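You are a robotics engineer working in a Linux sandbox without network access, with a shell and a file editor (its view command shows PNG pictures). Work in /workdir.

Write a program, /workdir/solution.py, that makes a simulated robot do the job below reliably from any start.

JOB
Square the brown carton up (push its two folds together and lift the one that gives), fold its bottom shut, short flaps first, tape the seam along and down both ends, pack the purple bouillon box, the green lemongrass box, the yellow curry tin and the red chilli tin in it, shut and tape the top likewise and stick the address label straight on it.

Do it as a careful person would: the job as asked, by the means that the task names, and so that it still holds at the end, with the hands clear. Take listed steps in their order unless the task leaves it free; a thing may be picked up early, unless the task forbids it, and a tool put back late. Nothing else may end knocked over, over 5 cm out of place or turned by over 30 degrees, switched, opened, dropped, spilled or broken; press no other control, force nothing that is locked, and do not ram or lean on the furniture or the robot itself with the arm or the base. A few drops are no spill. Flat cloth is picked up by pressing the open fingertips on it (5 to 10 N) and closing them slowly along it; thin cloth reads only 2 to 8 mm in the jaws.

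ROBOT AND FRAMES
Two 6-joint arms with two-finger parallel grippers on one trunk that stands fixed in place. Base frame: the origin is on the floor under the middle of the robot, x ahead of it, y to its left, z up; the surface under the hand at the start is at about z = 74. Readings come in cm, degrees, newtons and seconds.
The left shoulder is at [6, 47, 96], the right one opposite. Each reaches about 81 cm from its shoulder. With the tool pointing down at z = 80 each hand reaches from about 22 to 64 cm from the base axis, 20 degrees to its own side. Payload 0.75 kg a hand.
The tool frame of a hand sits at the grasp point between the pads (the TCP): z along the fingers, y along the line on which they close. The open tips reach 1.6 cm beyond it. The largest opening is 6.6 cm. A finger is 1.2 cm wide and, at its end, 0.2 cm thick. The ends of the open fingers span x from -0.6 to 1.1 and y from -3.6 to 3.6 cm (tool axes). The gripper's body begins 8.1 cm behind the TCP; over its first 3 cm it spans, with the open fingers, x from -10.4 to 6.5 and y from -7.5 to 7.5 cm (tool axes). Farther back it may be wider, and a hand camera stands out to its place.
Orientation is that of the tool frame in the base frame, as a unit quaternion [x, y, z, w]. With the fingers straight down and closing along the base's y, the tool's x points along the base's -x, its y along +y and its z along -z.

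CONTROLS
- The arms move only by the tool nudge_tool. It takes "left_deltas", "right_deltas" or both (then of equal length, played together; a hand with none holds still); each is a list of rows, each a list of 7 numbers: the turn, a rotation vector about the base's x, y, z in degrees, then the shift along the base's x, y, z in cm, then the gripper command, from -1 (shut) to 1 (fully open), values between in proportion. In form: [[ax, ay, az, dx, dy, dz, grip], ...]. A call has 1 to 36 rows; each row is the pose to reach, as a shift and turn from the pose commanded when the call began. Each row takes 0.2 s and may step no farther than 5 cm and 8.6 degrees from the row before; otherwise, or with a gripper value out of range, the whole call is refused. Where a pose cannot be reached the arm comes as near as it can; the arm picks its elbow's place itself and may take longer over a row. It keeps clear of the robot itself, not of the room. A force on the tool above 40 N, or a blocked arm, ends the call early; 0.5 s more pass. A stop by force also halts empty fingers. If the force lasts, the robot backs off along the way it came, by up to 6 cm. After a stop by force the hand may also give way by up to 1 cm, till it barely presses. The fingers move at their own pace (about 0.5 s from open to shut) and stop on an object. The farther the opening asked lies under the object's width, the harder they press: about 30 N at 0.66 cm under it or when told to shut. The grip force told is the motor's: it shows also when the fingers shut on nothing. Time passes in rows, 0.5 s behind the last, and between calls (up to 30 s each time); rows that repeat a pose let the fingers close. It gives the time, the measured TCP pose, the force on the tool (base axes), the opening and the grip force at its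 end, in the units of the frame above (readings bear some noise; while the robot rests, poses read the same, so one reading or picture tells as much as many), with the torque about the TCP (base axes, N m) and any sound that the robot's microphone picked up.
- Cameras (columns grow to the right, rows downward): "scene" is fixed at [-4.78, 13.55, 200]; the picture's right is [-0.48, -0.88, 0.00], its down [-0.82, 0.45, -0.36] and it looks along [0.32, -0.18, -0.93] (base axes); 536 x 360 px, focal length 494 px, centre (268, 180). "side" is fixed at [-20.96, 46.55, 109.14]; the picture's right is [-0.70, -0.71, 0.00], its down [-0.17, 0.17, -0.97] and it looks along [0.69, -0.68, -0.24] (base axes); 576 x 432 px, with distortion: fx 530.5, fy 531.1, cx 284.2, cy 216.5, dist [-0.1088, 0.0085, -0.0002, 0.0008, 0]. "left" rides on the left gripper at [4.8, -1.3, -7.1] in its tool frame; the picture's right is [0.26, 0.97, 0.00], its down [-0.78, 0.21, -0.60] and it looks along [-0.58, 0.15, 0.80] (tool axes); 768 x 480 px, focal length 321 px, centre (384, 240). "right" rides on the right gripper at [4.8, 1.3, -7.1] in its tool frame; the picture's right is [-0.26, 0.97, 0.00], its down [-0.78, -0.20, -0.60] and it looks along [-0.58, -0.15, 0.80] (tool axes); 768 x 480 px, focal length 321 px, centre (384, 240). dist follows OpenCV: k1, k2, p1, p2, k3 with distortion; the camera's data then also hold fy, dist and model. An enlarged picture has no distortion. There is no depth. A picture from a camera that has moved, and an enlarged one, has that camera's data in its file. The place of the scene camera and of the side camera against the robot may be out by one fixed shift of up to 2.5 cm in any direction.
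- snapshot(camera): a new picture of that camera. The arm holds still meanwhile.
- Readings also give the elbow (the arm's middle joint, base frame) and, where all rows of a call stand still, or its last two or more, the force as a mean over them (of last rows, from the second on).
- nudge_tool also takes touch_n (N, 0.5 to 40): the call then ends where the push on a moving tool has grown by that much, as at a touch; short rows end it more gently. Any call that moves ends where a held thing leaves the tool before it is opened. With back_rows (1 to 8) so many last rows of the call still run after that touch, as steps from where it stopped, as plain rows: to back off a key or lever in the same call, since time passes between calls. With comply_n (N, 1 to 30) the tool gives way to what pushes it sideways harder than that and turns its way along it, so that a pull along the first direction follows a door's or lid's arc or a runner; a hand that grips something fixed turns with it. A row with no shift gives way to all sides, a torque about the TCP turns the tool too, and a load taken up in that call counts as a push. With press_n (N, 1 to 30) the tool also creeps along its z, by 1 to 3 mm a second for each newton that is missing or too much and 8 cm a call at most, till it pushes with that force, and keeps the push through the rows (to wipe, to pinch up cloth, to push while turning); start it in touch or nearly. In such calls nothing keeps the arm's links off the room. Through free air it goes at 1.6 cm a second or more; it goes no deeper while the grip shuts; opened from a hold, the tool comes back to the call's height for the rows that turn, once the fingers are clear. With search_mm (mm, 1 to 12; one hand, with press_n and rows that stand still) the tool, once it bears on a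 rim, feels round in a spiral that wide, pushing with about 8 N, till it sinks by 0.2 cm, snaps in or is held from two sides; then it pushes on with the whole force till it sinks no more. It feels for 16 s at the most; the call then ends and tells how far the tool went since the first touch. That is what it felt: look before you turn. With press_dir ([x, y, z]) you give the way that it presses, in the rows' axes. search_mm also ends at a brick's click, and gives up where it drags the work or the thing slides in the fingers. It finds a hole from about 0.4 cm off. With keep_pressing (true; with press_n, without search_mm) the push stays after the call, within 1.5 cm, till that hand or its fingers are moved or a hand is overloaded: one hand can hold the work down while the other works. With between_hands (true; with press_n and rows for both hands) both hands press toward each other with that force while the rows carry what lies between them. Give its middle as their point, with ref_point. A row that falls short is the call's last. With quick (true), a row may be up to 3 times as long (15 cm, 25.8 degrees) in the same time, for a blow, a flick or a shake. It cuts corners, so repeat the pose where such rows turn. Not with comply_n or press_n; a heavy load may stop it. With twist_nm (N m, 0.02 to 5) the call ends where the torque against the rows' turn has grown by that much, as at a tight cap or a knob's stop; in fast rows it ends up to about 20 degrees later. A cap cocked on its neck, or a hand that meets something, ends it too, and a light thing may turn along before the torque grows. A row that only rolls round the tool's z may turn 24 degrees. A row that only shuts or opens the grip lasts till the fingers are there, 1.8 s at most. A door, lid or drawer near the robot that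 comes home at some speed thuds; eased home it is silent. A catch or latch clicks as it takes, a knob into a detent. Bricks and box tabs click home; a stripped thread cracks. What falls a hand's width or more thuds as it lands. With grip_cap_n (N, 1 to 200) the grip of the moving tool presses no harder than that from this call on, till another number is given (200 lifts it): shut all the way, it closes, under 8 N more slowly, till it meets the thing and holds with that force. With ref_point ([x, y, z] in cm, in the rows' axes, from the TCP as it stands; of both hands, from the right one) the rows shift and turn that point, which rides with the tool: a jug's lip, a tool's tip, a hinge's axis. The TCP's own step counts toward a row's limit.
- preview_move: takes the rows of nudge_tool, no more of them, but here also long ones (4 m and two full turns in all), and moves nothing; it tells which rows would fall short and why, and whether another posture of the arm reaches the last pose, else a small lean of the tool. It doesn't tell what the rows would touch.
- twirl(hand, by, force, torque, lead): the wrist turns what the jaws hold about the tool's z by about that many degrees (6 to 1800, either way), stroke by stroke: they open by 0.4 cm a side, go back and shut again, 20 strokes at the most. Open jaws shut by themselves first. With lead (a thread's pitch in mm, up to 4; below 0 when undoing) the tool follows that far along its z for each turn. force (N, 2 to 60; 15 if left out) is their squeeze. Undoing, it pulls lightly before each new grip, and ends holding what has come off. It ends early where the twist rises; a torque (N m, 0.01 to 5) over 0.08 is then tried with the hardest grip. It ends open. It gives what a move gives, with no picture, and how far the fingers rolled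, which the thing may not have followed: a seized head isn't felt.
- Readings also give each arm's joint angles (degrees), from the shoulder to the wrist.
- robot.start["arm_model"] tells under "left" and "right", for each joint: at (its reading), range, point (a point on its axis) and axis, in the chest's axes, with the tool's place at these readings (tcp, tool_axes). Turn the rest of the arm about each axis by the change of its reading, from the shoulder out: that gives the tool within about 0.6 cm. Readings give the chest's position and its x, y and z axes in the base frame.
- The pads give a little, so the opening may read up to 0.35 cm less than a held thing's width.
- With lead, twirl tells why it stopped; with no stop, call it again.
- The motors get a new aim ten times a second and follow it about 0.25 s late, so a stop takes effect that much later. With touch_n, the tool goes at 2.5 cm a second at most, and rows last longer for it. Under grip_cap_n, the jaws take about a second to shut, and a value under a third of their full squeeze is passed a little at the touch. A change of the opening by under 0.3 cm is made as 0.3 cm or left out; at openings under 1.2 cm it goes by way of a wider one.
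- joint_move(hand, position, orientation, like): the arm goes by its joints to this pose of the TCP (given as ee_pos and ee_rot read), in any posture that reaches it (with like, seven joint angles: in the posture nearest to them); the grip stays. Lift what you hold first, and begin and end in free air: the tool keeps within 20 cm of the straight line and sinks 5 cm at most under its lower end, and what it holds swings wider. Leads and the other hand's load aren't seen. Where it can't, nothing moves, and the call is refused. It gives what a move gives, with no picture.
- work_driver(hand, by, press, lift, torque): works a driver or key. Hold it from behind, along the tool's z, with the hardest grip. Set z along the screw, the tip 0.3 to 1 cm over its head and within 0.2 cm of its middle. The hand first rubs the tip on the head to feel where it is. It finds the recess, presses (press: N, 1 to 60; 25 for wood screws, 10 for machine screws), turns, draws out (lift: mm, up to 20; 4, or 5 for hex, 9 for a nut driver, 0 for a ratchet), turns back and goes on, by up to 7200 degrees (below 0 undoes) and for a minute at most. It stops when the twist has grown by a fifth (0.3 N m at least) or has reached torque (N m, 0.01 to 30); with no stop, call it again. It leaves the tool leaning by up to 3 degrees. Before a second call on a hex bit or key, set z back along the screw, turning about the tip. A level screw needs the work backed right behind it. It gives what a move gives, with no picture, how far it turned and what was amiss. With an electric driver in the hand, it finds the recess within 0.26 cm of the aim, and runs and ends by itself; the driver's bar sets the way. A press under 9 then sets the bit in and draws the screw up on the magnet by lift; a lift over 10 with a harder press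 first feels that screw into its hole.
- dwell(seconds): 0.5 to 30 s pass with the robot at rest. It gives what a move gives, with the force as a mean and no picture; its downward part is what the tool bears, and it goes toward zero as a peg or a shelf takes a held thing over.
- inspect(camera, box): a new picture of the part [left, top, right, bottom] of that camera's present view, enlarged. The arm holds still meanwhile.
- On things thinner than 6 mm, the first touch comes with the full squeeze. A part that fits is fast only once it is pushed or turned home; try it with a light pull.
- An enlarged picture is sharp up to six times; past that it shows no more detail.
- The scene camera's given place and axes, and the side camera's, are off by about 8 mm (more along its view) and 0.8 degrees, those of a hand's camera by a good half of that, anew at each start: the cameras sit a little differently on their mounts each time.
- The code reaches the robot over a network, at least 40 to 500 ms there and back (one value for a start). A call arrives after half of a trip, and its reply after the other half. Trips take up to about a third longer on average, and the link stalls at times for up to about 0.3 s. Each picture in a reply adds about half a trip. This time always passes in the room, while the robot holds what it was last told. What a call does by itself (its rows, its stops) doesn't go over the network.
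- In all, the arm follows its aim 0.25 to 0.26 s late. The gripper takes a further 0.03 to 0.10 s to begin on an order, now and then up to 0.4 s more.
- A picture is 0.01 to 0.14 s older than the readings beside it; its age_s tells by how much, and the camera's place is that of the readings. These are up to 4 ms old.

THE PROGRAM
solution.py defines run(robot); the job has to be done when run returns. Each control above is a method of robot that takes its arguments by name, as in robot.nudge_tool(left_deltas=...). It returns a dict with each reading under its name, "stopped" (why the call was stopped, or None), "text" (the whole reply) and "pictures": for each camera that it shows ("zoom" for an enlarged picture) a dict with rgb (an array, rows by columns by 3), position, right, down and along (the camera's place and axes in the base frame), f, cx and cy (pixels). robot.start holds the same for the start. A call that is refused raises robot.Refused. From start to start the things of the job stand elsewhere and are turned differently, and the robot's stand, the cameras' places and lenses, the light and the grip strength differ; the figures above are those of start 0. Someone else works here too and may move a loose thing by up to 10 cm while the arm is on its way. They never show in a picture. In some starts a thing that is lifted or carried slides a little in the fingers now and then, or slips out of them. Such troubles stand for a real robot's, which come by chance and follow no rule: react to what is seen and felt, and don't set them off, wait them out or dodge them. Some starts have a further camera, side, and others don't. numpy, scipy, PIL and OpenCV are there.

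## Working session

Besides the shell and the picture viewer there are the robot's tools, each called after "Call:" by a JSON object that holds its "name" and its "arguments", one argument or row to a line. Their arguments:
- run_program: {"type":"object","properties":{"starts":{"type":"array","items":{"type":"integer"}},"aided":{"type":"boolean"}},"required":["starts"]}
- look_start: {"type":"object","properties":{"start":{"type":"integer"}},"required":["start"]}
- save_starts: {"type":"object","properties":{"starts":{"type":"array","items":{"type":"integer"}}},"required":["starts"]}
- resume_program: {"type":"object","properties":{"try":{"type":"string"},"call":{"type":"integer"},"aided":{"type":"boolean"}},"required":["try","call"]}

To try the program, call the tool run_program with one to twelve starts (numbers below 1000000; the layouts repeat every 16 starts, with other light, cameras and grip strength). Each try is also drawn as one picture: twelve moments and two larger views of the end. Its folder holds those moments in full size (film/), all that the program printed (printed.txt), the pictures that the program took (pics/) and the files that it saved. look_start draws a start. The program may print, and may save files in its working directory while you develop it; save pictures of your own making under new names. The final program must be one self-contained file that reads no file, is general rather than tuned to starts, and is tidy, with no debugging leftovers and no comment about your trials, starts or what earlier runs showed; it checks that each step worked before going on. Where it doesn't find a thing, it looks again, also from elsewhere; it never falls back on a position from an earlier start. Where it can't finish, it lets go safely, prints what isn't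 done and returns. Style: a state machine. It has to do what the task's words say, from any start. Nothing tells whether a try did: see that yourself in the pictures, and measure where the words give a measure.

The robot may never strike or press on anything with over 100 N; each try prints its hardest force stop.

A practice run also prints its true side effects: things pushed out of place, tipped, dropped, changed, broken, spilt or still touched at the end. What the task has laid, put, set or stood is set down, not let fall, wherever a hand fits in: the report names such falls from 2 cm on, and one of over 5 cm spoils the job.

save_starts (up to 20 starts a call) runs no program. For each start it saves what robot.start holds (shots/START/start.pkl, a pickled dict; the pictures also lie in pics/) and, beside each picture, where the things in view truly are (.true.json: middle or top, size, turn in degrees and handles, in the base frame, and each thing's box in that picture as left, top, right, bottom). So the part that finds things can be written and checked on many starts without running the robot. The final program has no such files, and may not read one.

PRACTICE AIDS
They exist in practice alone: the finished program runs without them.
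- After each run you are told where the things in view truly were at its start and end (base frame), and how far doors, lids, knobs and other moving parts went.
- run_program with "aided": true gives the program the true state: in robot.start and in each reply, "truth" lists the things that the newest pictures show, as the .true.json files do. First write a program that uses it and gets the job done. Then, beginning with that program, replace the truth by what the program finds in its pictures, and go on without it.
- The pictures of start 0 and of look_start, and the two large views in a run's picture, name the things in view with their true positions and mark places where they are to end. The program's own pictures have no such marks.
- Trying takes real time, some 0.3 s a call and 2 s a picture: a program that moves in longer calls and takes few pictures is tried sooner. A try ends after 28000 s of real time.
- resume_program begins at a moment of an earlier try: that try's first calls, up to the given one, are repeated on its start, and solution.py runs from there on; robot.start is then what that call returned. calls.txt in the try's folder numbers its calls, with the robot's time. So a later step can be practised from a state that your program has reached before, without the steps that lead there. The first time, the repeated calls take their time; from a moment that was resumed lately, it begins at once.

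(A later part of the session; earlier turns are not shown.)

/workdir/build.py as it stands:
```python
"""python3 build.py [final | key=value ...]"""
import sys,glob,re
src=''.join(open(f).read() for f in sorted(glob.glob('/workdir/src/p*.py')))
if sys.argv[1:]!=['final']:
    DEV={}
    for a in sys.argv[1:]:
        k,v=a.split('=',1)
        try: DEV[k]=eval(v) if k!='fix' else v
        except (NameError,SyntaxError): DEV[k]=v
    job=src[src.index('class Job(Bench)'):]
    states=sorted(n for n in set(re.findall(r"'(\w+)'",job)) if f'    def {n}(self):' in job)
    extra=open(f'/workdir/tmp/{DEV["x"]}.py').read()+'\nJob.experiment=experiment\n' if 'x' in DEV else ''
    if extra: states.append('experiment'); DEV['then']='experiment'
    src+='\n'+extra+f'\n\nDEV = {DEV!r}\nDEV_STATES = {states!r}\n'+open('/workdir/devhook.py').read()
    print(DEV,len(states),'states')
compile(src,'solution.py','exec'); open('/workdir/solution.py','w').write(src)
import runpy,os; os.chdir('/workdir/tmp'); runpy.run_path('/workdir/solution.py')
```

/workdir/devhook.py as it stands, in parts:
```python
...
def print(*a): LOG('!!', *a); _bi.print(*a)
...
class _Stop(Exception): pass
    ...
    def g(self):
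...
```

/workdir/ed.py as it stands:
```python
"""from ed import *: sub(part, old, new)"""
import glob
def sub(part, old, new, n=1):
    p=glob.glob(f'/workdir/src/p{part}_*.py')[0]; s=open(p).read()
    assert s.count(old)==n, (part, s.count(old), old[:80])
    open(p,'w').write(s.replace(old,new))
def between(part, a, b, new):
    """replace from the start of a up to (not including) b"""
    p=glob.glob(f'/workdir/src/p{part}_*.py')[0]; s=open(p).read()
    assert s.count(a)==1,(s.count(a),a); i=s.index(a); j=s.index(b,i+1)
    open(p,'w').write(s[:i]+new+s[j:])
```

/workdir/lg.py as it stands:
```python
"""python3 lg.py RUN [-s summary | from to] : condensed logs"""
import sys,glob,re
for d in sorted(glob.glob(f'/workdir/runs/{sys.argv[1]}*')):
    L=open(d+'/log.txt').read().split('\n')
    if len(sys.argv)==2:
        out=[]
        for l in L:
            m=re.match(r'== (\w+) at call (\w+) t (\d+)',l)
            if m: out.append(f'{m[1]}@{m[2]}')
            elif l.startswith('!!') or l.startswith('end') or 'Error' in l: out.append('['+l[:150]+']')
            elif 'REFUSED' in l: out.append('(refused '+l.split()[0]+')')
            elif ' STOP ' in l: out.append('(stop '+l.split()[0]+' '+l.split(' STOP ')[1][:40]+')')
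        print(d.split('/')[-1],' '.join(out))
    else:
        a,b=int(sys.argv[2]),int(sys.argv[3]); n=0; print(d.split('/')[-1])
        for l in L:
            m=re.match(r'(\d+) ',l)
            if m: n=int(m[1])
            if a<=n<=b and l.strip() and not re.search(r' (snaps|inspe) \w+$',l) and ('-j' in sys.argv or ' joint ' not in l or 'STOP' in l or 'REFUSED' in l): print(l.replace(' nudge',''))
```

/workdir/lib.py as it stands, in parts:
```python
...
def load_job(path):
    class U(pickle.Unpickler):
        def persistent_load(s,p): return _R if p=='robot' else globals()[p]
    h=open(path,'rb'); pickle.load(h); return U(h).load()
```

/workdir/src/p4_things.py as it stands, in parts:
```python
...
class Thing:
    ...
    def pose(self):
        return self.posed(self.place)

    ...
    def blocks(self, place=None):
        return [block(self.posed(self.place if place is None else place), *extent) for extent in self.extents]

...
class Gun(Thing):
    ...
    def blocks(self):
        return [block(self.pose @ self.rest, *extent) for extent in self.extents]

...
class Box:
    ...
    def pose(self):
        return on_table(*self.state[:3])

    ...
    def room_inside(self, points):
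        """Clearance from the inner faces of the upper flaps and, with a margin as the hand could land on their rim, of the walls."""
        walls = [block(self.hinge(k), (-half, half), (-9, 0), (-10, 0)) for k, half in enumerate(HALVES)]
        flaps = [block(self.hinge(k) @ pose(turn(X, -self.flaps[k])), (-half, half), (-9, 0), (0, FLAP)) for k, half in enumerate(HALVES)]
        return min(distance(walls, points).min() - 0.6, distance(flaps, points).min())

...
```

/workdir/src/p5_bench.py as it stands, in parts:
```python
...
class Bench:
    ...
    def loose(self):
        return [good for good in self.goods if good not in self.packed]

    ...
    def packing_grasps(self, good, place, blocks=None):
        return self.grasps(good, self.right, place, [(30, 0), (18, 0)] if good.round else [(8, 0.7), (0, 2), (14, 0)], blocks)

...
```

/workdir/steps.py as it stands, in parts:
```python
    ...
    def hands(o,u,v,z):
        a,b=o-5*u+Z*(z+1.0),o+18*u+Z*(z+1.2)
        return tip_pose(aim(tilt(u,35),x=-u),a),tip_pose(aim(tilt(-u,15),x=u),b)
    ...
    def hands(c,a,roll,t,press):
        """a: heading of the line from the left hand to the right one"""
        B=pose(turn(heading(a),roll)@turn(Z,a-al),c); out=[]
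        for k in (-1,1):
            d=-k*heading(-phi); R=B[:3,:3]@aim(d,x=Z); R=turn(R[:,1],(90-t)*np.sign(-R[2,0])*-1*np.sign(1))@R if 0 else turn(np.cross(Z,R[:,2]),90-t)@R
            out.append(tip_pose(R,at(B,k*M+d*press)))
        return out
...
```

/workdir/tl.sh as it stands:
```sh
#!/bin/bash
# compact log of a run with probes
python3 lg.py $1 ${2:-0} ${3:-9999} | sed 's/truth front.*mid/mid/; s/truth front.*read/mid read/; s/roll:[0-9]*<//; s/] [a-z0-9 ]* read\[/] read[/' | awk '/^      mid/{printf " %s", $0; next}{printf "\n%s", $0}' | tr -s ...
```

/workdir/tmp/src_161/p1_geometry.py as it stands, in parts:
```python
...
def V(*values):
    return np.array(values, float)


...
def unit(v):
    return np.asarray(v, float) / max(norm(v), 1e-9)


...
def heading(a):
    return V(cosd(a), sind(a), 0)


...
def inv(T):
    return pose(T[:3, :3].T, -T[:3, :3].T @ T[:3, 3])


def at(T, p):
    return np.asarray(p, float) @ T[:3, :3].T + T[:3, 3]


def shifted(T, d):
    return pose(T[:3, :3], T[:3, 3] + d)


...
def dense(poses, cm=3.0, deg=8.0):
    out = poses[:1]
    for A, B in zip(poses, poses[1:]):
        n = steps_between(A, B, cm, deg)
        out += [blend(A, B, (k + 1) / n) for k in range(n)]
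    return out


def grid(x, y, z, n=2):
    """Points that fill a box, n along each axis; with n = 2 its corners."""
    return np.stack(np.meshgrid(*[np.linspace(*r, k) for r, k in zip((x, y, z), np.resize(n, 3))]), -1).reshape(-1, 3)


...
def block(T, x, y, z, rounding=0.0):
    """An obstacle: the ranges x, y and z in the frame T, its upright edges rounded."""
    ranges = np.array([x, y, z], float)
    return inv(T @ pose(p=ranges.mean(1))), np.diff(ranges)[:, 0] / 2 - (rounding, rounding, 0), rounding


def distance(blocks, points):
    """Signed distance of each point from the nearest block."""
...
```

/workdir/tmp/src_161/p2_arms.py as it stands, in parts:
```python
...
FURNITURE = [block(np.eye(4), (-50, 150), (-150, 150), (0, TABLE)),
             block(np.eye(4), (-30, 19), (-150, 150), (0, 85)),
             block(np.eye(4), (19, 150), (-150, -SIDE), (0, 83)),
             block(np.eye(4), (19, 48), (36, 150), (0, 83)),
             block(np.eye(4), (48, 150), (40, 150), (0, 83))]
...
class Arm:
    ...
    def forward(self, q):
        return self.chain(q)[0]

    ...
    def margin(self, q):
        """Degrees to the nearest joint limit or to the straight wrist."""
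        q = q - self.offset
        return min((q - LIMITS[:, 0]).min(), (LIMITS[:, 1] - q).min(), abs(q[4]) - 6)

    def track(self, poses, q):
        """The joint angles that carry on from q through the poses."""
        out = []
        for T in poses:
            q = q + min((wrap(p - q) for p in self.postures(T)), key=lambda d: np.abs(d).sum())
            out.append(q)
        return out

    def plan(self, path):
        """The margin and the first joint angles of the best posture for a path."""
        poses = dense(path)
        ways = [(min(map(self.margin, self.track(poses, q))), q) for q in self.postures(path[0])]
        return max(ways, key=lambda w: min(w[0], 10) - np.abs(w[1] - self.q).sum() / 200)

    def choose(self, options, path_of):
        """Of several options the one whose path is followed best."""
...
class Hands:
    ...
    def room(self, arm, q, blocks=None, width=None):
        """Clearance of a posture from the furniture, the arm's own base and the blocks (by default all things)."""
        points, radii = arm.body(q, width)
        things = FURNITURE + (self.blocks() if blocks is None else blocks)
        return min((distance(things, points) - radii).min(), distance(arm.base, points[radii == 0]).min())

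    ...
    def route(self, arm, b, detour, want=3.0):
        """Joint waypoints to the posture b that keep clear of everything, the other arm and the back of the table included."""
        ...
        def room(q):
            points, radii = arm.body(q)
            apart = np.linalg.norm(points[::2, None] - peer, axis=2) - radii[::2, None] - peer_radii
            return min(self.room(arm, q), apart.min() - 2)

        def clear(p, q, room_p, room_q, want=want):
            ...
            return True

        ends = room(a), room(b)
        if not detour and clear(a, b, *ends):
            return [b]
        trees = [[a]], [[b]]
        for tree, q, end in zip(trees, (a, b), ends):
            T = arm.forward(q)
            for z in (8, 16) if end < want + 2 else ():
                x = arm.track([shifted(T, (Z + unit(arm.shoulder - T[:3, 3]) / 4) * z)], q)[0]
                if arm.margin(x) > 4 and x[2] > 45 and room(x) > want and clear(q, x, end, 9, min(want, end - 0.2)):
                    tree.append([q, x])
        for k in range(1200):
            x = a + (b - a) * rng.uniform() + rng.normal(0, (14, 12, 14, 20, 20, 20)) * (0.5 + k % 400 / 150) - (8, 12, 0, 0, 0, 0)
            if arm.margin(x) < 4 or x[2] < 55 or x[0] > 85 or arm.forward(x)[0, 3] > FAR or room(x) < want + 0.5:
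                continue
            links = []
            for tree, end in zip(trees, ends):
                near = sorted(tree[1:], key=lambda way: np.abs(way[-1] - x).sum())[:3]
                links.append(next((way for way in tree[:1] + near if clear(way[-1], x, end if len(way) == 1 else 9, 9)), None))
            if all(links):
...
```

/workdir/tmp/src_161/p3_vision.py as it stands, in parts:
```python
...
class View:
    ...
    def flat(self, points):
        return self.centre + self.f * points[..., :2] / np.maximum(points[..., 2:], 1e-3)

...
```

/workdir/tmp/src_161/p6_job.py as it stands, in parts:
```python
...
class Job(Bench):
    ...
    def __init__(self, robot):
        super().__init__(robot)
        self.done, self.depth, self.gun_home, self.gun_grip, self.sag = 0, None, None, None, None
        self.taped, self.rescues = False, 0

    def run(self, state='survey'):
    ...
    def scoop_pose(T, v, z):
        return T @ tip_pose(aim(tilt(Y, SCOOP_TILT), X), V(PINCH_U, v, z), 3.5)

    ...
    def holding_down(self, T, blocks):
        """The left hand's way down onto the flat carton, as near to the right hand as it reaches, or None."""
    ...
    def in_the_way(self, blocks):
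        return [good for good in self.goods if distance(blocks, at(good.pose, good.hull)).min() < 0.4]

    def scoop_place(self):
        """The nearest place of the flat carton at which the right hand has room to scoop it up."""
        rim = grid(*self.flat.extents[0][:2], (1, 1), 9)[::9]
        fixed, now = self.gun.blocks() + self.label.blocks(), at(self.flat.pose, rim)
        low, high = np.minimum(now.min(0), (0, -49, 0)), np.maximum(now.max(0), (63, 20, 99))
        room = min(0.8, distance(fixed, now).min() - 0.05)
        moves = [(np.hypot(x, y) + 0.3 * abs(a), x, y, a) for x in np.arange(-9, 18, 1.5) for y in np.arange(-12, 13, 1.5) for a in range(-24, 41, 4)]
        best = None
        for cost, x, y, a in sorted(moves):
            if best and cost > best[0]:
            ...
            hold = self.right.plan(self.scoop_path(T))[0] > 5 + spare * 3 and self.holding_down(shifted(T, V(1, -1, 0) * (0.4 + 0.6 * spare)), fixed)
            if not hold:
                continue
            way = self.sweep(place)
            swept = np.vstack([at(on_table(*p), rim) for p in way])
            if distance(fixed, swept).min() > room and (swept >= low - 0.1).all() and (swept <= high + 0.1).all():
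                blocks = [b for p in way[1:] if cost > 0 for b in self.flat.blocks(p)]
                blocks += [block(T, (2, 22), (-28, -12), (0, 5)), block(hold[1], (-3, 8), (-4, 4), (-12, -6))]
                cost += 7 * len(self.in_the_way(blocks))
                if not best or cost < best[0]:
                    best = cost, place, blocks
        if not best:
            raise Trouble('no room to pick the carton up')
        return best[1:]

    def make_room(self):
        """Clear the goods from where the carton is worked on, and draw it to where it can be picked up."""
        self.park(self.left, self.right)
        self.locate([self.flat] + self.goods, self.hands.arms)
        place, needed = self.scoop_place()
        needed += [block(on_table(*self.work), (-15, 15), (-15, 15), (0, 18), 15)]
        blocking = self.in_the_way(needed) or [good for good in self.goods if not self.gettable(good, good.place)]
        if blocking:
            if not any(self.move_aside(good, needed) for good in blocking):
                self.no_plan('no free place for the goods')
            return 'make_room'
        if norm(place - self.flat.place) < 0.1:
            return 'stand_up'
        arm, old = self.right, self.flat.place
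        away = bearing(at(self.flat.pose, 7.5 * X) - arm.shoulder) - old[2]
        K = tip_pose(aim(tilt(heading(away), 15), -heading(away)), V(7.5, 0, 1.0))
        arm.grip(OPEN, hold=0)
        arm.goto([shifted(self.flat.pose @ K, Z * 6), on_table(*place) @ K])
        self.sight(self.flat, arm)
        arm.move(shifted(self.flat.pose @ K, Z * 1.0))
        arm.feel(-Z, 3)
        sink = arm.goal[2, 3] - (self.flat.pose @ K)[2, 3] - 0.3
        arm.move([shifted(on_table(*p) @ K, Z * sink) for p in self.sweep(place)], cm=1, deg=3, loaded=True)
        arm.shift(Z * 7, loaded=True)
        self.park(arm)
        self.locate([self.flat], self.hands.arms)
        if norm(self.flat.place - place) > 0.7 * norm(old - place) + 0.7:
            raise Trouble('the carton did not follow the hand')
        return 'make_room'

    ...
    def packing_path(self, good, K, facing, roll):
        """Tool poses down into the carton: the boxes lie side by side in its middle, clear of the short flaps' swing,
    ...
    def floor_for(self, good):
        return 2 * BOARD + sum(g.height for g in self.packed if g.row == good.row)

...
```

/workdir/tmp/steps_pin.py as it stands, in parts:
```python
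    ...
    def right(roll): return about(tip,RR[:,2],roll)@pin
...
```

```bash
cd /workdir && cat > tmp/sp4.py <<'EOF'
from lib import *
for f in sorted(glob.glob('runs/161_start1095/job_*make_room*'),key=lambda f:float(f.split('_')[-3])):
    s=load_job(f); fixed=s.gun.blocks()+s.label.blocks(); T=s.flat.pose
    hold=s.holding_down(shifted(T, V(1, -1, 0) * 0.4), fixed)
    start = s.scoop_pose(T, -13.8, 0); hand = at(start, s.right.shapes[-1])
    m=V(start[0, 3] - s.edge + 1.5, distance(FURNITURE[1:], hand).min() + 0.3, distance(fixed, hand).min() - 0.5)
    rim = grid(*s.flat.extents[0][:2], (1, 1), 9)[::9]
    print(f.split('/')[-1], s.flat.place, m, bool(hold), hold and [g.name[:6] for g in s.in_the_way([block(hold[1], (-3, 8), (-4, 4), (-12, -6))])], [g.name[:6] for g in s.in_the_way([block(T, (2, 22), (-28, -12), (0, 5))])],
      bool(s.holding_down(T, s.hands.blocks(['carton']))), s.scoop_place()[0]-s.flat.place, [g.place.round() for g in s.goods])
EOF
PYTHONPATH=.:$PYTHONPATH python3 tmp/sp4.py
```

```text
job_87.7_make_room.pkl [  49.74  -17.57 -107.44] [13.08  1.51 17.99] False None ['purple'] False [-2.06  1.84 16.  ] [array([ 27.,  -8., 107.]), array([ 27.,  12., 122.]), array([43.,  2., -0.]), array([45., 13.,  0.])]
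job_125.4_make_room.pkl [  49.74  -17.57 -107.44] [13.08  1.51 17.99] False None [] False [-2.06  1.84 16.  ] [array([ 28.,   0., 210.]), array([ 27.,  12., 123.]), array([43.,  2.,  0.]), array([45., 13., -0.])]
job_154.0_make_room.pkl [  49.74  -17.57 -107.44] [13.08  1.51 17.99] False None [] False [-1.02  1.74  8.  ] [array([28.,  0., 31.]), array([ 27.,  12., 124.]), array([44.,  4., 80.]), array([45., 13., -0.])]
job_168.3_make_room.pkl [  50.62  -15.34 -104.54] [14.42  2.5  19.03] True ['yellow'] [] True [-1.5  0.   0. ] [array([28.,  0., 31.]), array([ 27.,  12., 123.]), array([44.,  4., -0.]), array([45., 13., -0.])]
job_182.1_make_room.pkl [  50.24  -15.21 -105.13] [13.93  2.17 19.43] True ['yellow'] [] True [-0.51  0.12  4.  ] [array([28.,  0., 30.]), array([ 27.,  12., 124.]), array([44.,  4., -0.]), array([45., 13., -0.])]
job_199.9_make_room.pkl [  50.82  -14.31 -104.43] [14.63  2.67 19.93] True ['yellow'] [] True [-1.5  1.5 -0. ] [array([28.,  0., 31.]), array([ 27.,  12., 124.]), array([44.,  4., -0.]), array([45., 13.,  0.])]
job_213.9_make_room.pkl [  50.4   -13.37 -104.9 ] [14.13  2.3  21.08] True ['yellow'] [] True [-0.51  0.12  4.  ] [array([28.,  0., 31.]), array([ 27.,  12., 123.]), array([44.,  4., -0.]), array([45., 13., -0.])]
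job_231.6_make_room.pkl [  50.9   -12.46 -104.89] [14.63  2.68 21.81] True ['yellow'] [] True [-1.5 -1.5  0. ] [array([28.,  0., 31.]), array([ 27.,  12., 123.]), array([44.,  4., -0.]), array([45., 13., -0.])]
job_246.4_make_room.pkl [  50.22  -13.18 -105.37] [13.88  2.14 21.43] True ['yellow'] [] True [-0.51  0.12  4.  ] [array([28.,  0., 31.]), array([ 27.,  12., 123.]), array([44.,  4., -0.]), array([45., 13.,  0.])]
job_264.3_make_room.pkl [  50.93  -12.24 -104.99] [14.65  2.7  21.84] True ['yellow'] [] True [-1.5 -1.5  0. ] [array([28.,  0., 31.]), array([ 27.,  12., 124.]), array([44.,  4., -0.]), array([45., 13.,  0.])]
job_279.2_make_room.pkl [  50.18  -13.03 -105.32] [13.85  2.11 21.57] True ['yellow'] [] True [-0.51  0.12  4.  ] [array([28.,  0., 31.]), array([ 27.,  12., 124.]), array([44.,  4., -0.]), array([45., 13., -0.])]
job_295.2_make_room.pkl [  50.49  -11.88 -103.52] [14.46  2.51 22.1 ] True [] [] True [ 0. -0.  0.] [array([28.,  0., 31.]), array([ 27.,  12., 124.]), array([44.,  4., -0.]), array([45., 13., -0.])]
```

```bash
cd /workdir && python3 - <<'EOF'
from ed import *
sub(6,'''        self.taped, self.rescues = False, 0
''','''        self.slid, self.taped, self.rescues = False, False, 0
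''')
sub(6,'''        """The nearest place of the flat carton at which the right hand has room to scoop it up."""''',
'''        """The nearest place of the flat carton at which the right hand has room to scoop it up, and the room that this takes.
        A short slide is inexact, so after the first slide goods are moved rather than the carton."""''')
sub(6,'''                cost += 7 * len(self.in_the_way(blocks))''','''                cost += (1 if self.slid else 7) * len(self.in_the_way(blocks))''')
sub(6,'''        arm, old = self.right, self.flat.place
''','''        arm, old, self.slid = self.right, self.flat.place, True
''')
EOF
./tl.sh 161_start1095 568 715 170 | grep -v 'let_go\|card\|truth'
```

```text
161_start1095
== pack at call 568 t 692 cpu 34
 fit 573_142 purple share 0.76 n 54 x[27.6 0.4 30.5] sd 0.06 | box [27.2, 0.4, 75.6] -150.0 t0
 fit 574_143 green share 0.87 n 73 x[27. 12.1 122.5] sd 0.06 | box [26.4, 12.0, 75.7] -57.0 t0
 fit 575_144 yellow share 0.92 n 54 x[43.9 4.4 0. ] sd 0.06 | tin [43.5, 4.4, 75.9] -26.0 t0
 fit 576_145 red share 0.90 n 53 x[44.7 13.1 -0. ] sd 0.07 | tin [44.3, 13.0, 75.8] 22.0 t0
577 698s take:1236<pack:2214 R1 tip[33.1 -69.4 104.6] lag[-0 0 -0.1] a0 F[2 -3 0] w6.55
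581 704s take:1238<pack:2214 R2 tip[27.7 0.2 79.5] lag[0 0.1 0.2] a0 F[1 1 2] w6.55
 fit 582_146 purple share 0.67 n 53 x[27.6 0.4 31.4] sd 0.09 | box [27.2, 0.4, 75.6] -150.0 t0
 fit 583_147 purple share 0.45 n 63 x[27.6 0.4 31.4] sd 0.08 | box [27.2, 0.4, 75.6] -150.0 t0
 pack:2214 bring_in_reach:1307 move_good:1280 take:1239 sight:1158 mid[ 39.7 -14.4 79.2] b-24 f-25 l-0 sq87
!! pack: the purple bouillon box is not where it was
== pack at call 591 t 714 cpu 40
 fit 595_149 purple share 0.97 n 69 x[27.6 0.4 30.8] sd 0.06 | box [27.2, 0.4, 75.6] -150.0 t0
 fit 596_150 green share 0.87 n 73 x[26.9 12. 122.7] sd 0.06 | box [26.4, 12.0, 75.7] -57.0 t0
 fit 597_151 yellow share 0.88 n 51 x[43.9 4.4 0. ] sd 0.07 | tin [43.5, 4.4, 75.9] -26.0 t0
 fit 598_152 red share 0.93 n 55 x[44.7 13.1 -0. ] sd 0.07 | tin [44.3, 13.0, 75.8] 22.0 t0
599 721s take:1236<pack:2214 R1 tip[33.2 -69.4 104.9] lag[0 -0.1 0 ] a0 F[3 -3 -1] w6.55
603 726s take:1238<pack:2214 R2 tip[27.6 0.1 79.6] lag[0.1 0.2 0.2] a0 F[1 2 2] w6.55
 fit 604_153 purple share 0.60 n 52 x[27.7 0.4 30.9] sd 0.07 | box [27.2, 0.4, 75.6] -150.0 t0
605 728s take:1241<pack:2214 R2 tip[27.8 0.1 79.1] lag[0 0.1 0.1] a0 F[-2 -6 2] w6.55
606 728s take:1242<pack:2214 R2 tip[27.9 0.4 79.4] lag[-0.1 -0.1 -0 ] a0 F[0 -1 1] w6.55
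607 730s take:1242<pack:2214 R2 tip[27.8 0.1 79 ] lag[-0.1 0 0.2] a0 F[6 13 -3] w6.55
608 731s take:1246<pack:2214 R4 tip[27.9 0.3 77.1] lag[-0.2 -0.2 -0.3] a0 F[-0 2 3] w6.55
609 732s take:1246<pack:2214 R3 tip[27.9 0.3 75.2] lag[-0.1 -0.1 -0.3] a0 F[0 1 2] w6.55
610 734s take:1249<pack:2214 R4 tip[27.8 0.1 74.9] lag[-0 0 0] a0 F[-1 -2 3] w5.27
611 736s take:1257<pack:2214 R4 tip[27.7 0.1 80.5] lag[0 0.1 0.5] a0 F[2 2 -6] w5.26
616 744s set_down:1273<pack:2214 R6 tip[27.8 -29.8 75.6] lag[-0.4 -0.2 -0.3] a1 F[2 0 3] w5.24
617 745s release:1266<pack:2214 R2 tip[27.8 -29.8 75.6] lag[-0.4 -0.2 -0.3] a1 F[3 0 2] w5.83
618 746s set_down:1277<pack:2214 R4 tip[27.9 -29.6 82.8] lag[-0.5 -0.3 -0.5] a2 F[-0 1 -6] w5.83
== pack at call 619 t 748 cpu 45
 fit 623_155 purple share 0.60 n 46 x[28. -29.5 74.6] sd 0.07 | box [27.5, -29.8, 75.6] 75.0 t0
 fit 624_156 green share 0.87 n 73 x[26.9 12. 123.3] sd 0.06 | box [26.4, 12.0, 75.7] -57.0 t0
 fit 625_157 yellow share 0.88 n 51 x[43.9 4.4 0. ] sd 0.07 | tin [43.5, 4.4, 75.9] -26.0 t0
 fit 626_158 red share 0.88 n 52 x[44.7 13.1 -0. ] sd 0.07 | tin [44.3, 13.0, 75.8] 22.0 t0
627 751s take:1236<pack:2217 R1 tip[33.1 -69.3 104.8] lag[0.1 0.1 -0.4] a1 F[1 -1 -3] w6.61
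630 758s take:1238<pack:2217 R2 tip[28.9 -27.3 79.6] lag[-0.4 -0.3 -0.4] a1 F[-3 -4 2] w6.61
 fit 631_159 purple share 0.75 n 61 x[28.1 -29.7 74.2] sd 0.06 | box [27.5, -29.8, 75.6] 75.0 t0
632 759s take:1241<pack:2217 R2 tip[28.6 -27.9 78.8] lag[0 0.1 -0.1] a0 F[-0 1 3] w6.61
633 760s take:1246<pack:2217 R4 tip[28.5 -27.9 75.9] lag[0.1 0.1 -0 ] a1 F[-1 0 2] w6.61
634 762s take:1246<pack:2217 R3 tip[28.6 -27.9 74.7] lag[-0 0.1 -0 ] a0 F[0 1 3] w6.61
635 764s take:1249<pack:2217 R4 tip[28.5 -28 74.6] lag[0.1 0.2 0.1] a0 F[3 1 4] w4.90
636 766s take:1257<pack:2217 R4 tip[28.7 -27.7 80.9] lag[-0.1 -0.1 -0.2] a1 F[1 0 -6] w4.90
 pack:2226 goto:383 travel:375 <genexpr>:375 route:510 mid[ 39.7 -14.4 79.2] b-24 l-0 r0 sq87
!! pack: no free way for the right arm
== pack at call 648 t 789 cpu 57
 fit 652_161 purple share 0.59 n 43 x[27.9 -29.6 74.1] sd 0.07 | box [27.5, -29.9, 75.6] 74.0 t0
 fit 653_162 green share 0.90 n 76 x[26.9 12. 123.4] sd 0.06 | box [26.4, 12.0, 75.7] -57.0 t0
 fit 654_163 yellow share 0.90 n 53 x[43.9 4.4 0. ] sd 0.06 | tin [43.5, 4.4, 75.9] -26.0 t0
 fit 655_164 red share 0.85 n 50 x[44.7 13. 0. ] sd 0.07 | tin [44.3, 13.0, 75.8] 22.0 t0
656 791s take:1236<pack:2217 R1 tip[33 -69.3 104.5] lag[-0 0 -0.1] a0 F[3 -2 1] w6.61
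659 804s take:1238<pack:2217 R2 tip[28.5 -27.7 79.2] lag[-0 0.1 0 ] a0 F[-3 -2 2] w6.61
 fit 660_165 purple share 0.76 n 63 x[28.1 -29.8 73.6] sd 0.06 | box [27.5, -29.9, 75.6] 74.0 t0
661 806s take:1241<pack:2217 R2 tip[28.5 -28 78.7] lag[0.1 0.1 0 ] a0 F[-1 -0 2] w6.61
662 807s take:1242<pack:2217 R2 tip[28.8 -27.7 78.7] lag[-0.2 -0.1 0 ] a0 F[-4 -3 0] w6.61
663 808s take:1242<pack:2217 R2 tip[28.7 -27.8 78.9] lag[-0.2 -0.1 -0.2] a0 F[4 4 -3] w6.61
664 809s take:1246<pack:2217 R4 tip[28.7 -27.9 75.9] lag[-0.1 0 -0.1] a0 F[0 0 3] w6.61
665 810s take:1246<pack:2217 R3 tip[28.6 -28 74.6] lag[-0.1 0.1 0 ] a0 F[-1 -1 2] w6.61
666 812s take:1249<pack:2217 R4 tip[28.5 -28 74.6] lag[-0 0.1 0.1] a0 F[0 1 2] w4.90
667 814s take:1257<pack:2217 R4 tip[28.7 -27.8 80.8] lag[-0.2 -0.1 -0.2] a0 F[0 1 -7] w4.90
 pack:2226 goto:383 travel:375 <genexpr>:375 route:510 mid[ 39.7 -14.4 79.2] b-24 l-0 r0 sq87
!! pack: no free way for the right arm
== pack at call 679 t 841 cpu 79
 fit 683_167 purple share 0.62 n 48 x[28.1 -29.7 73.2] sd 0.07 | box [27.7, -30.1, 75.6] 73.0 t0
 fit 684_168 green share 0.98 n 82 x[27. 12.1 123.3] sd 0.06 | box [26.4, 12.0, 75.7] -57.0 t0
 fit 685_169 yellow share 0.90 n 52 x[43.9 4.4 0. ] sd 0.07 | tin [43.5, 4.4, 75.9] -26.0 t0
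 fit 686_170 red share 0.90 n 53 x[44.7 13. 0. ] sd 0.07 | tin [44.3, 13.0, 75.8] 22.0 t0
687 842s take:1236<pack:2217 R1 tip[33 -69.3 104.5] lag[0 0 -0.1] a0 F[2 -2 1] w6.61
690 849s take:1238<pack:2217 R2 tip[28.6 -27.9 79.2] lag[-0 0.1 0 ] a0 F[1 0 3] w6.61
 fit 691_171 purple share 0.76 n 64 x[28.2 -29.9 72.7] sd 0.06 | box [27.7, -30.1, 75.6] 73.0 t0
692 850s take:1241<pack:2217 R2 tip[28.6 -28.2 78.6] lag[0.1 0.2 0.1] a0 F[0 -1 1] w6.61
693 852s take:1242<pack:2217 R2 tip[28.9 -27.9 78.8] lag[-0.1 0.1 0 ] a0 F[-4 -3 1] w6.61
694 852s take:1242<pack:2217 R2 tip[28.8 -28 78.7] lag[-0 0 0] a0 F[5 3 -2] w6.61
695 854s take:1246<pack:2217 R4 tip[28.8 -28 76.1] lag[-0 0.1 -0 ] a0 F[1 -0 3] w6.61
696 855s take:1246<pack:2217 R3 tip[28.7 -27.9 74.6] lag[0.1 -0 0.1] a0 F[0 -0 2] w6.61
697 858s take:1249<pack:2217 R4 tip[28.6 -27.9 74.6] lag[0.1 -0 0.1] a1 F[1 2 3] w4.90
698 859s take:1257<pack:2217 R4 tip[28.7 -27.8 80.7] lag[0 -0.1 -0 ] a1 F[-1 0 -7] w4.90
705 870s pack:2230 R2 tip[38.6 -12.8 93.9] lag[0.1 0 0.3] a0 F[-6 -6 -3] w4.90
706 871s pack:2231 R2 tip[38.8 -12.7 94.3] lag[0 -0 0.2] a0 F[-6 -6 -3] w4.90
707 873s pack:2233 R7 tip[38.7 -12.9 83.5] lag[0 0.1 0.1] a0 F[1 0 1] w4.90
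708 875s pack:2234 R9 tip[41 -10.6 76.3] lag[-0 -0.1 0 ] a0 F[-1 -2 3] w4.90
709 876s release:1266<pack:2240 R2 tip[41.1 -10.5 76.2] lag[-0.1 -0.2 0.1] a0 F[1 0 3] w5.80
710 880s pack:2241 R12 tip[38.9 -12.6 94.1] lag[-0.1 -0.1 0.3] a0 F[1 1 -4] w5.80
 fit 713_173 purple share 1.00 n 45 x[42.5 -12. 133.2] sd 0.07 | box [42.0, -12.2, 76.3] 134.0 t0
== pack at call 712 t 882 cpu 84
```

```bash
cd /workdir && ls runs/161_start1095/job_7*; cat > tmp/rt2.py <<'EOF'
from lib import *
s=load_job(glob.glob('runs/161_start1095/job_78*pack*')[0]); arm=s.right; good=s.loose[0]; box=s.box
print(good.place)
grasps=list(s.packing_grasps(good,good.place)); K=arm.choose(grasps,lambda K:[good.pose@K])
T=shifted(good.pose@K,Z*6); m,q=arm.plan([T]); arm.reading=q-arm.offset; arm.width=4.9
arm.held=at(inv(K),good.hull); del s.hands.obstacles[good.name]
good.level=s.floor_for(good)
def worth(how):
    path = s.packing_path(good, K, *how)
    hand = np.vstack([at(T, arm.shapes[round(good.width + 1)]) for T in dense(path, 1.5)])
    return box.room_inside(hand) - how[1] / 50 + min(arm.plan(path)[0], 5)
how = max([(facing, roll) for facing in (0, 180) for roll in range(8, 21, 2)], key=worth)
m,b=arm.plan(s.packing_path(good,K,*how)); print(q,b,how,m, [(f,round(max(worth((f,r)) for r in range(8,21,2)),2)) for f in (0,180)])
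for nm,x0 in (('a',q),('b',b)):
    T=arm.forward(x0); print(nm,T[:3,3],s.hands.room(arm,x0))
    for w in (0.25,0,-0.25):
      for z in (8,16,24):
        x=arm.track([shifted(T,(Z+unit(arm.shoulder-T[:3,3])*w)*z)],x0)[0]
        print('  ',w,z,x,round(arm.margin(x),1),[round(s.hands.room(arm,x0+(x-x0)*t),1) for t in np.linspace(0,1,6)])
for k in range(4):
    t=time.time()
    try: print(len(s.hands.route(arm,b,False)))
    except Trouble as e: print(e)
    print(time.time()-t)
EOF
PYTHONPATH=.:$PYTHONPATH python3 tmp/rt2.py
```

```text
runs/161_start1095/job_714.1_pack.pkl
runs/161_start1095/job_748.4_pack.pkl
runs/161_start1095/job_789.2_pack.pkl
[ 28.06 -29.71  74.23]
[ 40.37   7.69 131.26   0.    41.04 146.14] [46.49 23.9  76.08  0.   80.02 94.07] (180, 16) 26.328923675861475 [(0, np.float64(4.75)), (180, np.float64(4.75))]
a [ 28.6  -27.79  82.3 ] 0.47534919678549836
   0.25 8 [ 40.37  -7.39 128.24   0.    59.15 146.14] 30.3 [np.float64(0.5), np.float64(-0.1), np.float64(1.6), np.float64(2.7), np.float64(3.9), np.float64(4.6)]
   0.25 16 [ 40.37 -17.45 119.85   0.    77.6  146.14] 30.3 [np.float64(0.5), np.float64(1.3), np.float64(2.9), np.float64(3.7), np.float64(5.7), np.float64(4.8)]
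   0.25 24 [ 40.37 -21.97 106.71   0.    95.26 146.14] 30.0 [np.float64(0.5), np.float64(1.2), np.float64(2.0), np.float64(5.6), np.float64(6.6), np.float64(6.2)]
   0 8 [ 40.37  -3.27 125.49   0.    57.78 146.14] 30.3 [np.float64(0.5), np.float64(-0.3), np.float64(1.0), np.float64(1.5), np.float64(2.4), np.float64(2.8)]
   0 16 [ 40.37  -9.76 115.79   0.    73.97 146.14] 30.3 [np.float64(0.5), np.float64(0.7), np.float64(1.5), np.float64(1.7), np.float64(2.6), np.float64(5.6)]
   0 24 [ 40.37 -11.94 102.5    0.    89.44 146.14] 30.3 [np.float64(0.5), np.float64(0.3), np.float64(0.4), np.float64(2.6), np.float64(7.6), np.float64(9.9)]
   -0.25 8 [ 40.37   0.75 122.52   0.    56.73 146.14] 30.3 [np.float64(0.5), np.float64(-0.5), np.float64(0.3), np.float64(0.4), np.float64(1.0), np.float64(1.2)]
   -0.25 16 [ 40.37  -2.16 110.79   0.    71.37 146.14] 30.3 [np.float64(0.5), np.float64(0.0), np.float64(0.5), np.float64(0.1), np.float64(-0.2), np.float64(2.6)]
   -0.25 24 [ 40.37  -1.52  96.04   0.    85.48 146.14] 30.3 [np.float64(0.5), np.float64(-0.5), np.float64(-0.7), np.float64(-0.1), np.float64(4.2), np.float64(9.0)]
b [ 38.48 -12.78  95.8 ] 1.9799927936484636
   0.25 8 [46.49 18.5  69.08  0.   92.41 94.07] 32.8 [np.float64(2.0), np.float64(3.6), np.float64(5.2), np.float64(6.8), np.float64(8.4), np.float64(9.6)]
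   0.25 16 [ 46.49  17.05  55.7    0.   107.25  94.07] 18.0 [np.float64(2.0), np.float64(5.2), np.float64(8.5), np.float64(11.4), np.float64(14.2), np.float64(17.1)]
   0.25 24 [ 46.49  24.96  25.35   0.   129.69  94.07] -4.4 [np.float64(2.0), np.float64(7.1), np.float64(12.2), np.float64(16.8), np.float64(18.1), np.float64(18.1)]
   0 8 [46.49 23.11 61.99  0.   94.9  94.07] 30.4 [np.float64(2.0), np.float64(3.6), np.float64(5.2), np.float64(6.8), np.float64(8.4), np.float64(10.0)]
   0 16 [ 46.49  29.43  35.69   0.   114.88  94.07] 10.4 [np.float64(2.0), np.float64(5.3), np.float64(8.6), np.float64(11.6), np.float64(14.7), np.float64(17.4)]
   0 24 [ 46.49  34.36  14.25   0.   131.38  94.07] -9.6 [np.float64(2.0), np.float64(6.7), np.float64(11.0), np.float64(15.4), np.float64(17.0), np.float64(16.7)]
   -0.25 8 [46.49 28.24 53.72  0.   98.05 94.07] 27.2 [np.float64(2.0), np.float64(3.6), np.float64(5.2), np.float64(6.8), np.float64(8.2), np.float64(9.6)]
   -0.25 16 [ 46.49  42.27  14.25   0.   123.47  94.07] -9.6 [np.float64(2.0), np.float64(5.3), np.float64(7.9), np.float64(10.8), np.float64(13.6), np.float64(15.3)]
   -0.25 24 [ 46.49  37.78  14.25   0.   127.97  94.07] -9.6 [np.float64(2.0), np.float64(6.1), np.float64(9.7), np.float64(13.4), np.float64(16.6), np.float64(16.1)]
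no free way for the right arm
7.531801462173462
4
7.3750059604644775
2
1.604970932006836
no free way for the right arm
7.119139909744263
```

```bash
cd /workdir && python3 - <<'EOF'
from ed import *
sub(2,'''            for z in (8, 16) if end < want + 2 else ():
                x = arm.track([shifted(T, (Z + unit(arm.shoulder - T[:3, 3]) / 4) * z)], q)[0]
                if arm.margin(x) > 4 and x[2] > 45 and room(x) > want and clear(q, x, end, 9, min(want, end - 0.2)):
                    tree.append([q, x])
''','''            for lean in [unit(arm.shoulder - T[:3, 3]) / 4] + [heading(angle) / 2 for angle in range(0, 360, 45)]:
                for z in (8, 16) if end < want + 2 and len(tree) == 1 else ():
                    x = arm.track([shifted(T, (Z + lean) * z)], q)[0]
                    if arm.margin(x) > 4 and x[2] > 45 and room(x) > want and clear(q, x, end, 9, min(want, end - 0.2)):
                        tree.append([q, x])
''')
EOF
PYTHONPATH=.:$PYTHONPATH python3 tmp/rt2.py | tail -8; python3 build.py
```

```text
5
0.17887210845947266
3
0.17020702362060547
4
0.22552943229675293
5
0.29074978828430176
{} 20 states
```

Call:
{"name": "run_program", "arguments": {
  "starts": [1129,1086,1022,1039,1059,1076,1019,1045,1096,1082,1069,1095],
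  "aided": true
}}

```text
start 1129: the program ran to its end; ended at 1180 s after 841 calls; force stops 0; side effects: none; picture: runs/164_start1129/film.png
truly, at the start (base frame, cm): purple bouillon box middle [27.0, -9.3, 75.6], turned -124.0 degrees; brown carton inside top [43.9, -11.6, 81.8], turned -102.0 degrees; green lemongrass box middle [29.4, 8.9, 75.7], turned 153.0 degrees; yellow curry tin middle [44.8, 7.2, 75.9], turned -115.0 degrees; red chilli tin middle [36.9, 17.5, 75.8], turned 82.0 degrees; address label middle [56.7, 9.0, 81.5], turned -103.0 degrees; brown carton front bottom flap middle [39.6, -10.6, 74.2], turned to 0.0 degrees (shut 90.0, open 0.0); brown carton back bottom flap middle [36.5, -25.3, 75.1], turned to 0.0 degrees (shut 90.0, open 0.0); brown carton left bottom flap middle [40.7, -7.3, 74.8], turned to 0.0 degrees (shut 90.0, open 0.0); blue toothpick holder middle [26.2, 28.5, 76.9], turned -90.0 degrees; black pepper shaker middle [33.4, 31.5, 76.8], turned -90.0 degrees; brown carton right bottom flap middle [36.1, -28.8, 74.4], turned to -0.0 degrees (shut 90.0, open 0.0); brown carton back wall middle [45.2, -27.2, 75.1], turned to 178.0 degrees (shut 90.0, open 0.0); brown carton left wall middle [49.0, -9.1, 74.8], turned to 2.0 degrees (shut 90.0, open 0.0); label feeder middle [59.3, 8.4, 77.7], turned -103.0 degrees; brown carton right wall middle [44.4, -30.6, 74.4], turned to 2.0 degrees (shut 90.0, open 0.0)
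truly, at the end (base frame, cm): brown carton middle [48.4, -7.9, 79.2], turned -45.0 degrees; purple bouillon box middle [45.5, -10.6, 76.3], turned -42.0 degrees; brown carton inside top [42.9, -13.3, 74.8], turned -45.0 degrees; green lemongrass box middle [40.6, -16.0, 76.4], turned 136.0 degrees; yellow curry tin middle [46.7, -10.4, 79.8], turned 62.0 degrees; red chilli tin middle [40.7, -16.2, 79.9], turned -25.0 degrees; address label middle [45.6, -11.5, 84.5], turned -135.0 degrees; wooden leg middle [36.1, -79.4, 78.0], turned -90.0 degrees; wooden leg middle [36.1, -85.0, 78.0], turned -90.0 degrees; green dip pot middle [26.2, 52.2, 75.8], turned -90.0 degrees; snuffer lid middle [27.1, -85.4, 75.1], turned -90.0 degrees; steel drip dish middle [49.6, -68.5, 75.0], turned -90.0 degrees; broth cup lid middle [33.4, 48.0, 75.4], turned -90.0 degrees; thumb nut middle [35.6, -90.7, 74.6], turned -90.0 degrees; black support ring middle [50.1, -84.5, 74.5], turned -90.0 degrees; yellow dip pot middle [26.2, 43.5, 75.8], turned -90.0 degrees
truly, parts that move: brown carton front bottom flap turns from 90 (shut) to 0 (open) degrees: 0 at the start, -0.4 to 90.3 on the way, 90 at the end; brown carton back bottom flap turns from 90 (shut) to 0 (open) degrees: 0 at the start, -30.7 to 90.5 on the way, 90 at the end; brown carton left bottom flap turns from 90 (shut) to 0 (open) degrees: 0 at the start, 0 to 155.1 on the way, 89.7 at the end; brown carton right bottom flap turns from 90 (shut) to 0 (open) degrees: -0 at the start, -0.5 to 156.3 on the way, 89.7 at the end; brown carton back wall turns from 90 (shut) to 0 (open) degrees: 178 at the start, 45 to 178 on the way, 92.5 at the end; brown carton left wall turns from 90 (shut) to 0 (open) degrees: 2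 at the start, 2 to 135 on the way, 87.5 at the end; brown carton right wall turns from 90 (shut) to 0 (open) degrees: 2 at the start, 2 to 135 on the way, 87.5 at the end; brown carton left top flap turns from 90 (shut) to 0 (open) degrees: 0 at the start, 0 to 157.9 on the way, 94 at the end
make_room: the purple bouillon box is not where it was
make_room: the purple bouillon box is not where it was
make_room: the purple bouillon box is not where it was
The carton is packed, taped and labelled.

start 1086: the program ran to its end; ended at 1112 s after 824 calls; force stops 0; side effects: none; picture: runs/164_start1086/film.png
truly, at the start (base frame, cm): brown carton middle [45.7, -15.0, 74.2], turned -107.0 degrees; purple bouillon box middle [33.1, 17.8, 75.6], turned -164.0 degrees; brown carton inside top [41.4, -13.7, 81.8], turned -107.0 degrees; green lemongrass box middle [38.8, 5.1, 75.7], turned -9.0 degrees; yellow curry tin middle [50.1, 3.6, 75.9], turned 94.0 degrees; red chilli tin middle [54.8, 19.6, 75.8], turned -161.0 degrees; address label middle [59.1, 6.7, 81.5], turned -92.0 degrees; brown carton left bottom flap middle [38.6, -9.2, 74.8], turned to 0.0 degrees (shut 90.0, open 0.0); brown carton front bottom flap middle [37.2, -12.4, 74.2], turned to 0.0 degrees (shut 90.0, open 0.0); brown carton left wall middle [46.7, -11.6, 74.8], turned to 2.0 degrees (shut 90.0, open 0.0); blue toothpick holder middle [31.2, 33.5, 76.9], turned -90.0 degrees; brown carton back bottom flap middle [32.9, -26.8, 75.1], turned to 0.0 degrees (shut 90.0, open 0.0); brown carton back wall middle [41.4, -29.3, 75.1], turned to 178.0 degrees (shut 90.0, open 0.0); black pepper shaker middle [38.4, 36.5, 76.8], turned -90.0 degrees; brown carton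 left top flap middle [54.8, -14.0, 74.8], turned to 0.0 degrees (shut 90.0, open 0.0); brown carton front top flap middle [54.2, -17.5, 74.2], turned to 0.0 degrees (shut 90.0, open 0.0)
truly, at the end (base frame, cm): brown carton middle [47.7, -6.8, 79.2], turned -43.0 degrees; purple bouillon box middle [45.3, -9.1, 76.3], turned -38.0 degrees; brown carton inside top [42.4, -12.3, 74.8], turned -43.0 degrees; green lemongrass box middle [39.7, -14.2, 76.4], turned 137.0 degrees; yellow curry tin middle [44.8, -9.1, 79.8], turned 176.0 degrees; red chilli tin middle [39.8, -15.1, 79.9], turned 114.0 degrees; address label middle [45.7, -10.7, 84.5], turned -134.0 degrees; wooden leg middle [41.1, -74.4, 78.0], turned -90.0 degrees; wooden leg middle [41.1, -80.0, 78.0], turned -90.0 degrees; green dip pot middle [31.2, 57.2, 75.8], turned -90.0 degrees; broth cup lid middle [38.4, 53.0, 75.4], turned -90.0 degrees; yellow dip pot middle [31.2, 48.5, 75.8], turned -90.0 degrees; thumb nut middle [40.6, -85.7, 74.6], turned -90.0 degrees; brass flame cover middle [33.1, -88.8, 74.9], turned -90.0 degrees; white salt shaker middle [38.4, 44.0, 76.8], turned -90.0 degrees; steel drip dish middle [54.6, -63.5, 75.0], turned -90.0 degrees
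truly, parts that move: brown carton left bottom flap turns from 90 (shut) to 0 (open) degrees: 0 at the start, 0 to 156.1 on the way, 89.7 at the end; brown carton front bottom flap turns from 90 (shut) to 0 (open) degrees: 0 at the start, -1.4 to 90.4 on the way, 90 at the end; brown carton left wall turns from 90 (shut) to 0 (open) degrees: 2 at the start, 2 to 135 on the way, 87.5 at the end; brown carton back bottom flap turns from 90 (shut) to 0 (open) degrees: 0 at the start, -26.5 to 90.5 on the way, 90 at the end; brown carton back wall turns from 90 (shut) to 0 (open) degrees: 178 at the start, 45 to 178 on the way, 92.5 at the end; brown carton left top flap turns from 90 (shut) to 0 (open) degrees: 0 at the start, 0 to 139 on the way, 90.4 at the end; brown carton front top flap turns from 90 (shut) to 0 (open) degrees: 0 at the start, -52.8 to 90.4 on the way, 90.3 at the end; brown carton right bottom flap turns from 90 (shut) to 0 (open) degrees: -0 at the start, -0.1 to 159.9 on the way, 89.7 at the end
The carton is packed, taped and labelled.

start 1022: the program ran to its end; ended at 1231 s after 835 calls; force stops 0; side effects: none; picture: runs/164_start1022/film.png
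truly, at the start (base frame, cm): brown carton middle [45.7, -15.0, 74.2], turned -107.0 degrees; purple bouillon box middle [33.1, 17.8, 75.6], turned -164.0 degrees; brown carton inside top [41.4, -13.7, 81.8], turned -107.0 degrees; green lemongrass box middle [38.8, 5.1, 75.7], turned -9.0 degrees; yellow curry tin middle [50.1, 3.6, 75.9], turned 94.0 degrees; red chilli tin middle [54.8, 19.6, 75.8], turned -161.0 degrees; address label middle [59.1, 6.7, 81.5], turned -92.0 degrees; brown carton front bottom flap middle [37.2, -12.4, 74.2], turned to 0.0 degrees (shut 90.0, open 0.0); brown carton left bottom flap middle [38.6, -9.2, 74.8], turned to 0.0 degrees (shut 90.0, open 0.0); brown carton back bottom flap middle [32.9, -26.8, 75.1], turned to 0.0 degrees (shut 90.0, open 0.0); blue toothpick holder middle [31.2, 33.5, 76.9], turned -90.0 degrees; brown carton left wall middle [46.7, -11.6, 74.8], turned to 2.0 degrees (shut 90.0, open 0.0); brown carton back wall middle [41.4, -29.3, 75.1], turned to 178.0 degrees (shut 90.0, open 0.0); black pepper shaker middle [38.4, 36.5, 76.8], turned -90.0 degrees; small sherry glass middle [31.2, 40.5, 76.8], turned -90.0 degrees; brown carton left top flap middle [54.8, -14.0, 74.8], turned to 0.0 degrees (shut 90.0, open 0.0)
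truly, at the end (base frame, cm): brown carton middle [47.1, -8.4, 79.2], turned -45.0 degrees; purple bouillon box middle [44.9, -10.8, 76.3], turned -38.0 degrees; brown carton inside top [41.7, -13.9, 74.8], turned -45.0 degrees; green lemongrass box middle [39.4, -16.3, 76.4], turned 136.0 degrees; yellow curry tin middle [44.8, -10.1, 79.8], turned 173.0 degrees; red chilli tin middle [39.6, -16.7, 79.9], turned -62.0 degrees; address label middle [44.8, -12.3, 84.5], turned -135.0 degrees; wooden leg middle [41.1, -68.8, 78.0], turned -90.0 degrees; wooden leg middle [41.1, -74.4, 78.0], turned -90.0 degrees; wooden leg middle [41.1, -63.2, 78.0], turned -90.0 degrees; wooden leg middle [41.1, -80.0, 78.0], turned -90.0 degrees; thumb nut middle [34.1, -66.9, 74.6], turned -90.0 degrees; thumb nut middle [34.1, -72.5, 74.6], turned -90.0 degrees; green dip pot middle [31.2, 57.2, 75.8], turned -90.0 degrees; thumb nut middle [34.1, -61.3, 74.6], turned -90.0 degrees; snuffer lid middle [32.1, -80.4, 75.1], turned -90.0 degrees
truly, parts that move: brown carton front bottom flap turns from 90 (shut) to 0 (open) degrees: 0 at the start, -1.5 to 90.3 on the way, 90 at the end; brown carton left bottom flap turns from 90 (shut) to 0 (open) degrees: 0 at the start, 0 to 153.5 on the way, 89.7 at the end; brown carton back bottom flap turns from 90 (shut) to 0 (open) degrees: 0 at the start, -27.1 to 90.5 on the way, 90 at the end; brown carton left wall turns from 90 (shut) to 0 (open) degrees: 2 at the start, 2 to 135 on the way, 87.5 at the end; brown carton back wall turns from 90 (shut) to 0 (open) degrees: 178 at the start, 45 to 178 on the way, 92.5 at the end; brown carton left top flap turns from 90 (shut) to 0 (open) degrees: 0 at the start, 0 to 153.7 on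 the way, 91.4 at the end; brown carton front top flap turns from 90 (shut) to 0 (open) degrees: 0 at the start, -52.7 to 90.4 on the way, 90.4 at the end; brown carton back top flap turns from 90 (shut) to 0 (open) degrees: 0 at the start, -53.8 to 90.5 on the way, 90.3 at the end
pack: the red chilli tin is not where it was
The carton is packed, taped and labelled.

start 1039: the program ran to its end; ended at 1103 s after 772 calls; force stops 0; side effects: st leg tipped; st leg was pushed out of place; picture: runs/164_start1039/film.png
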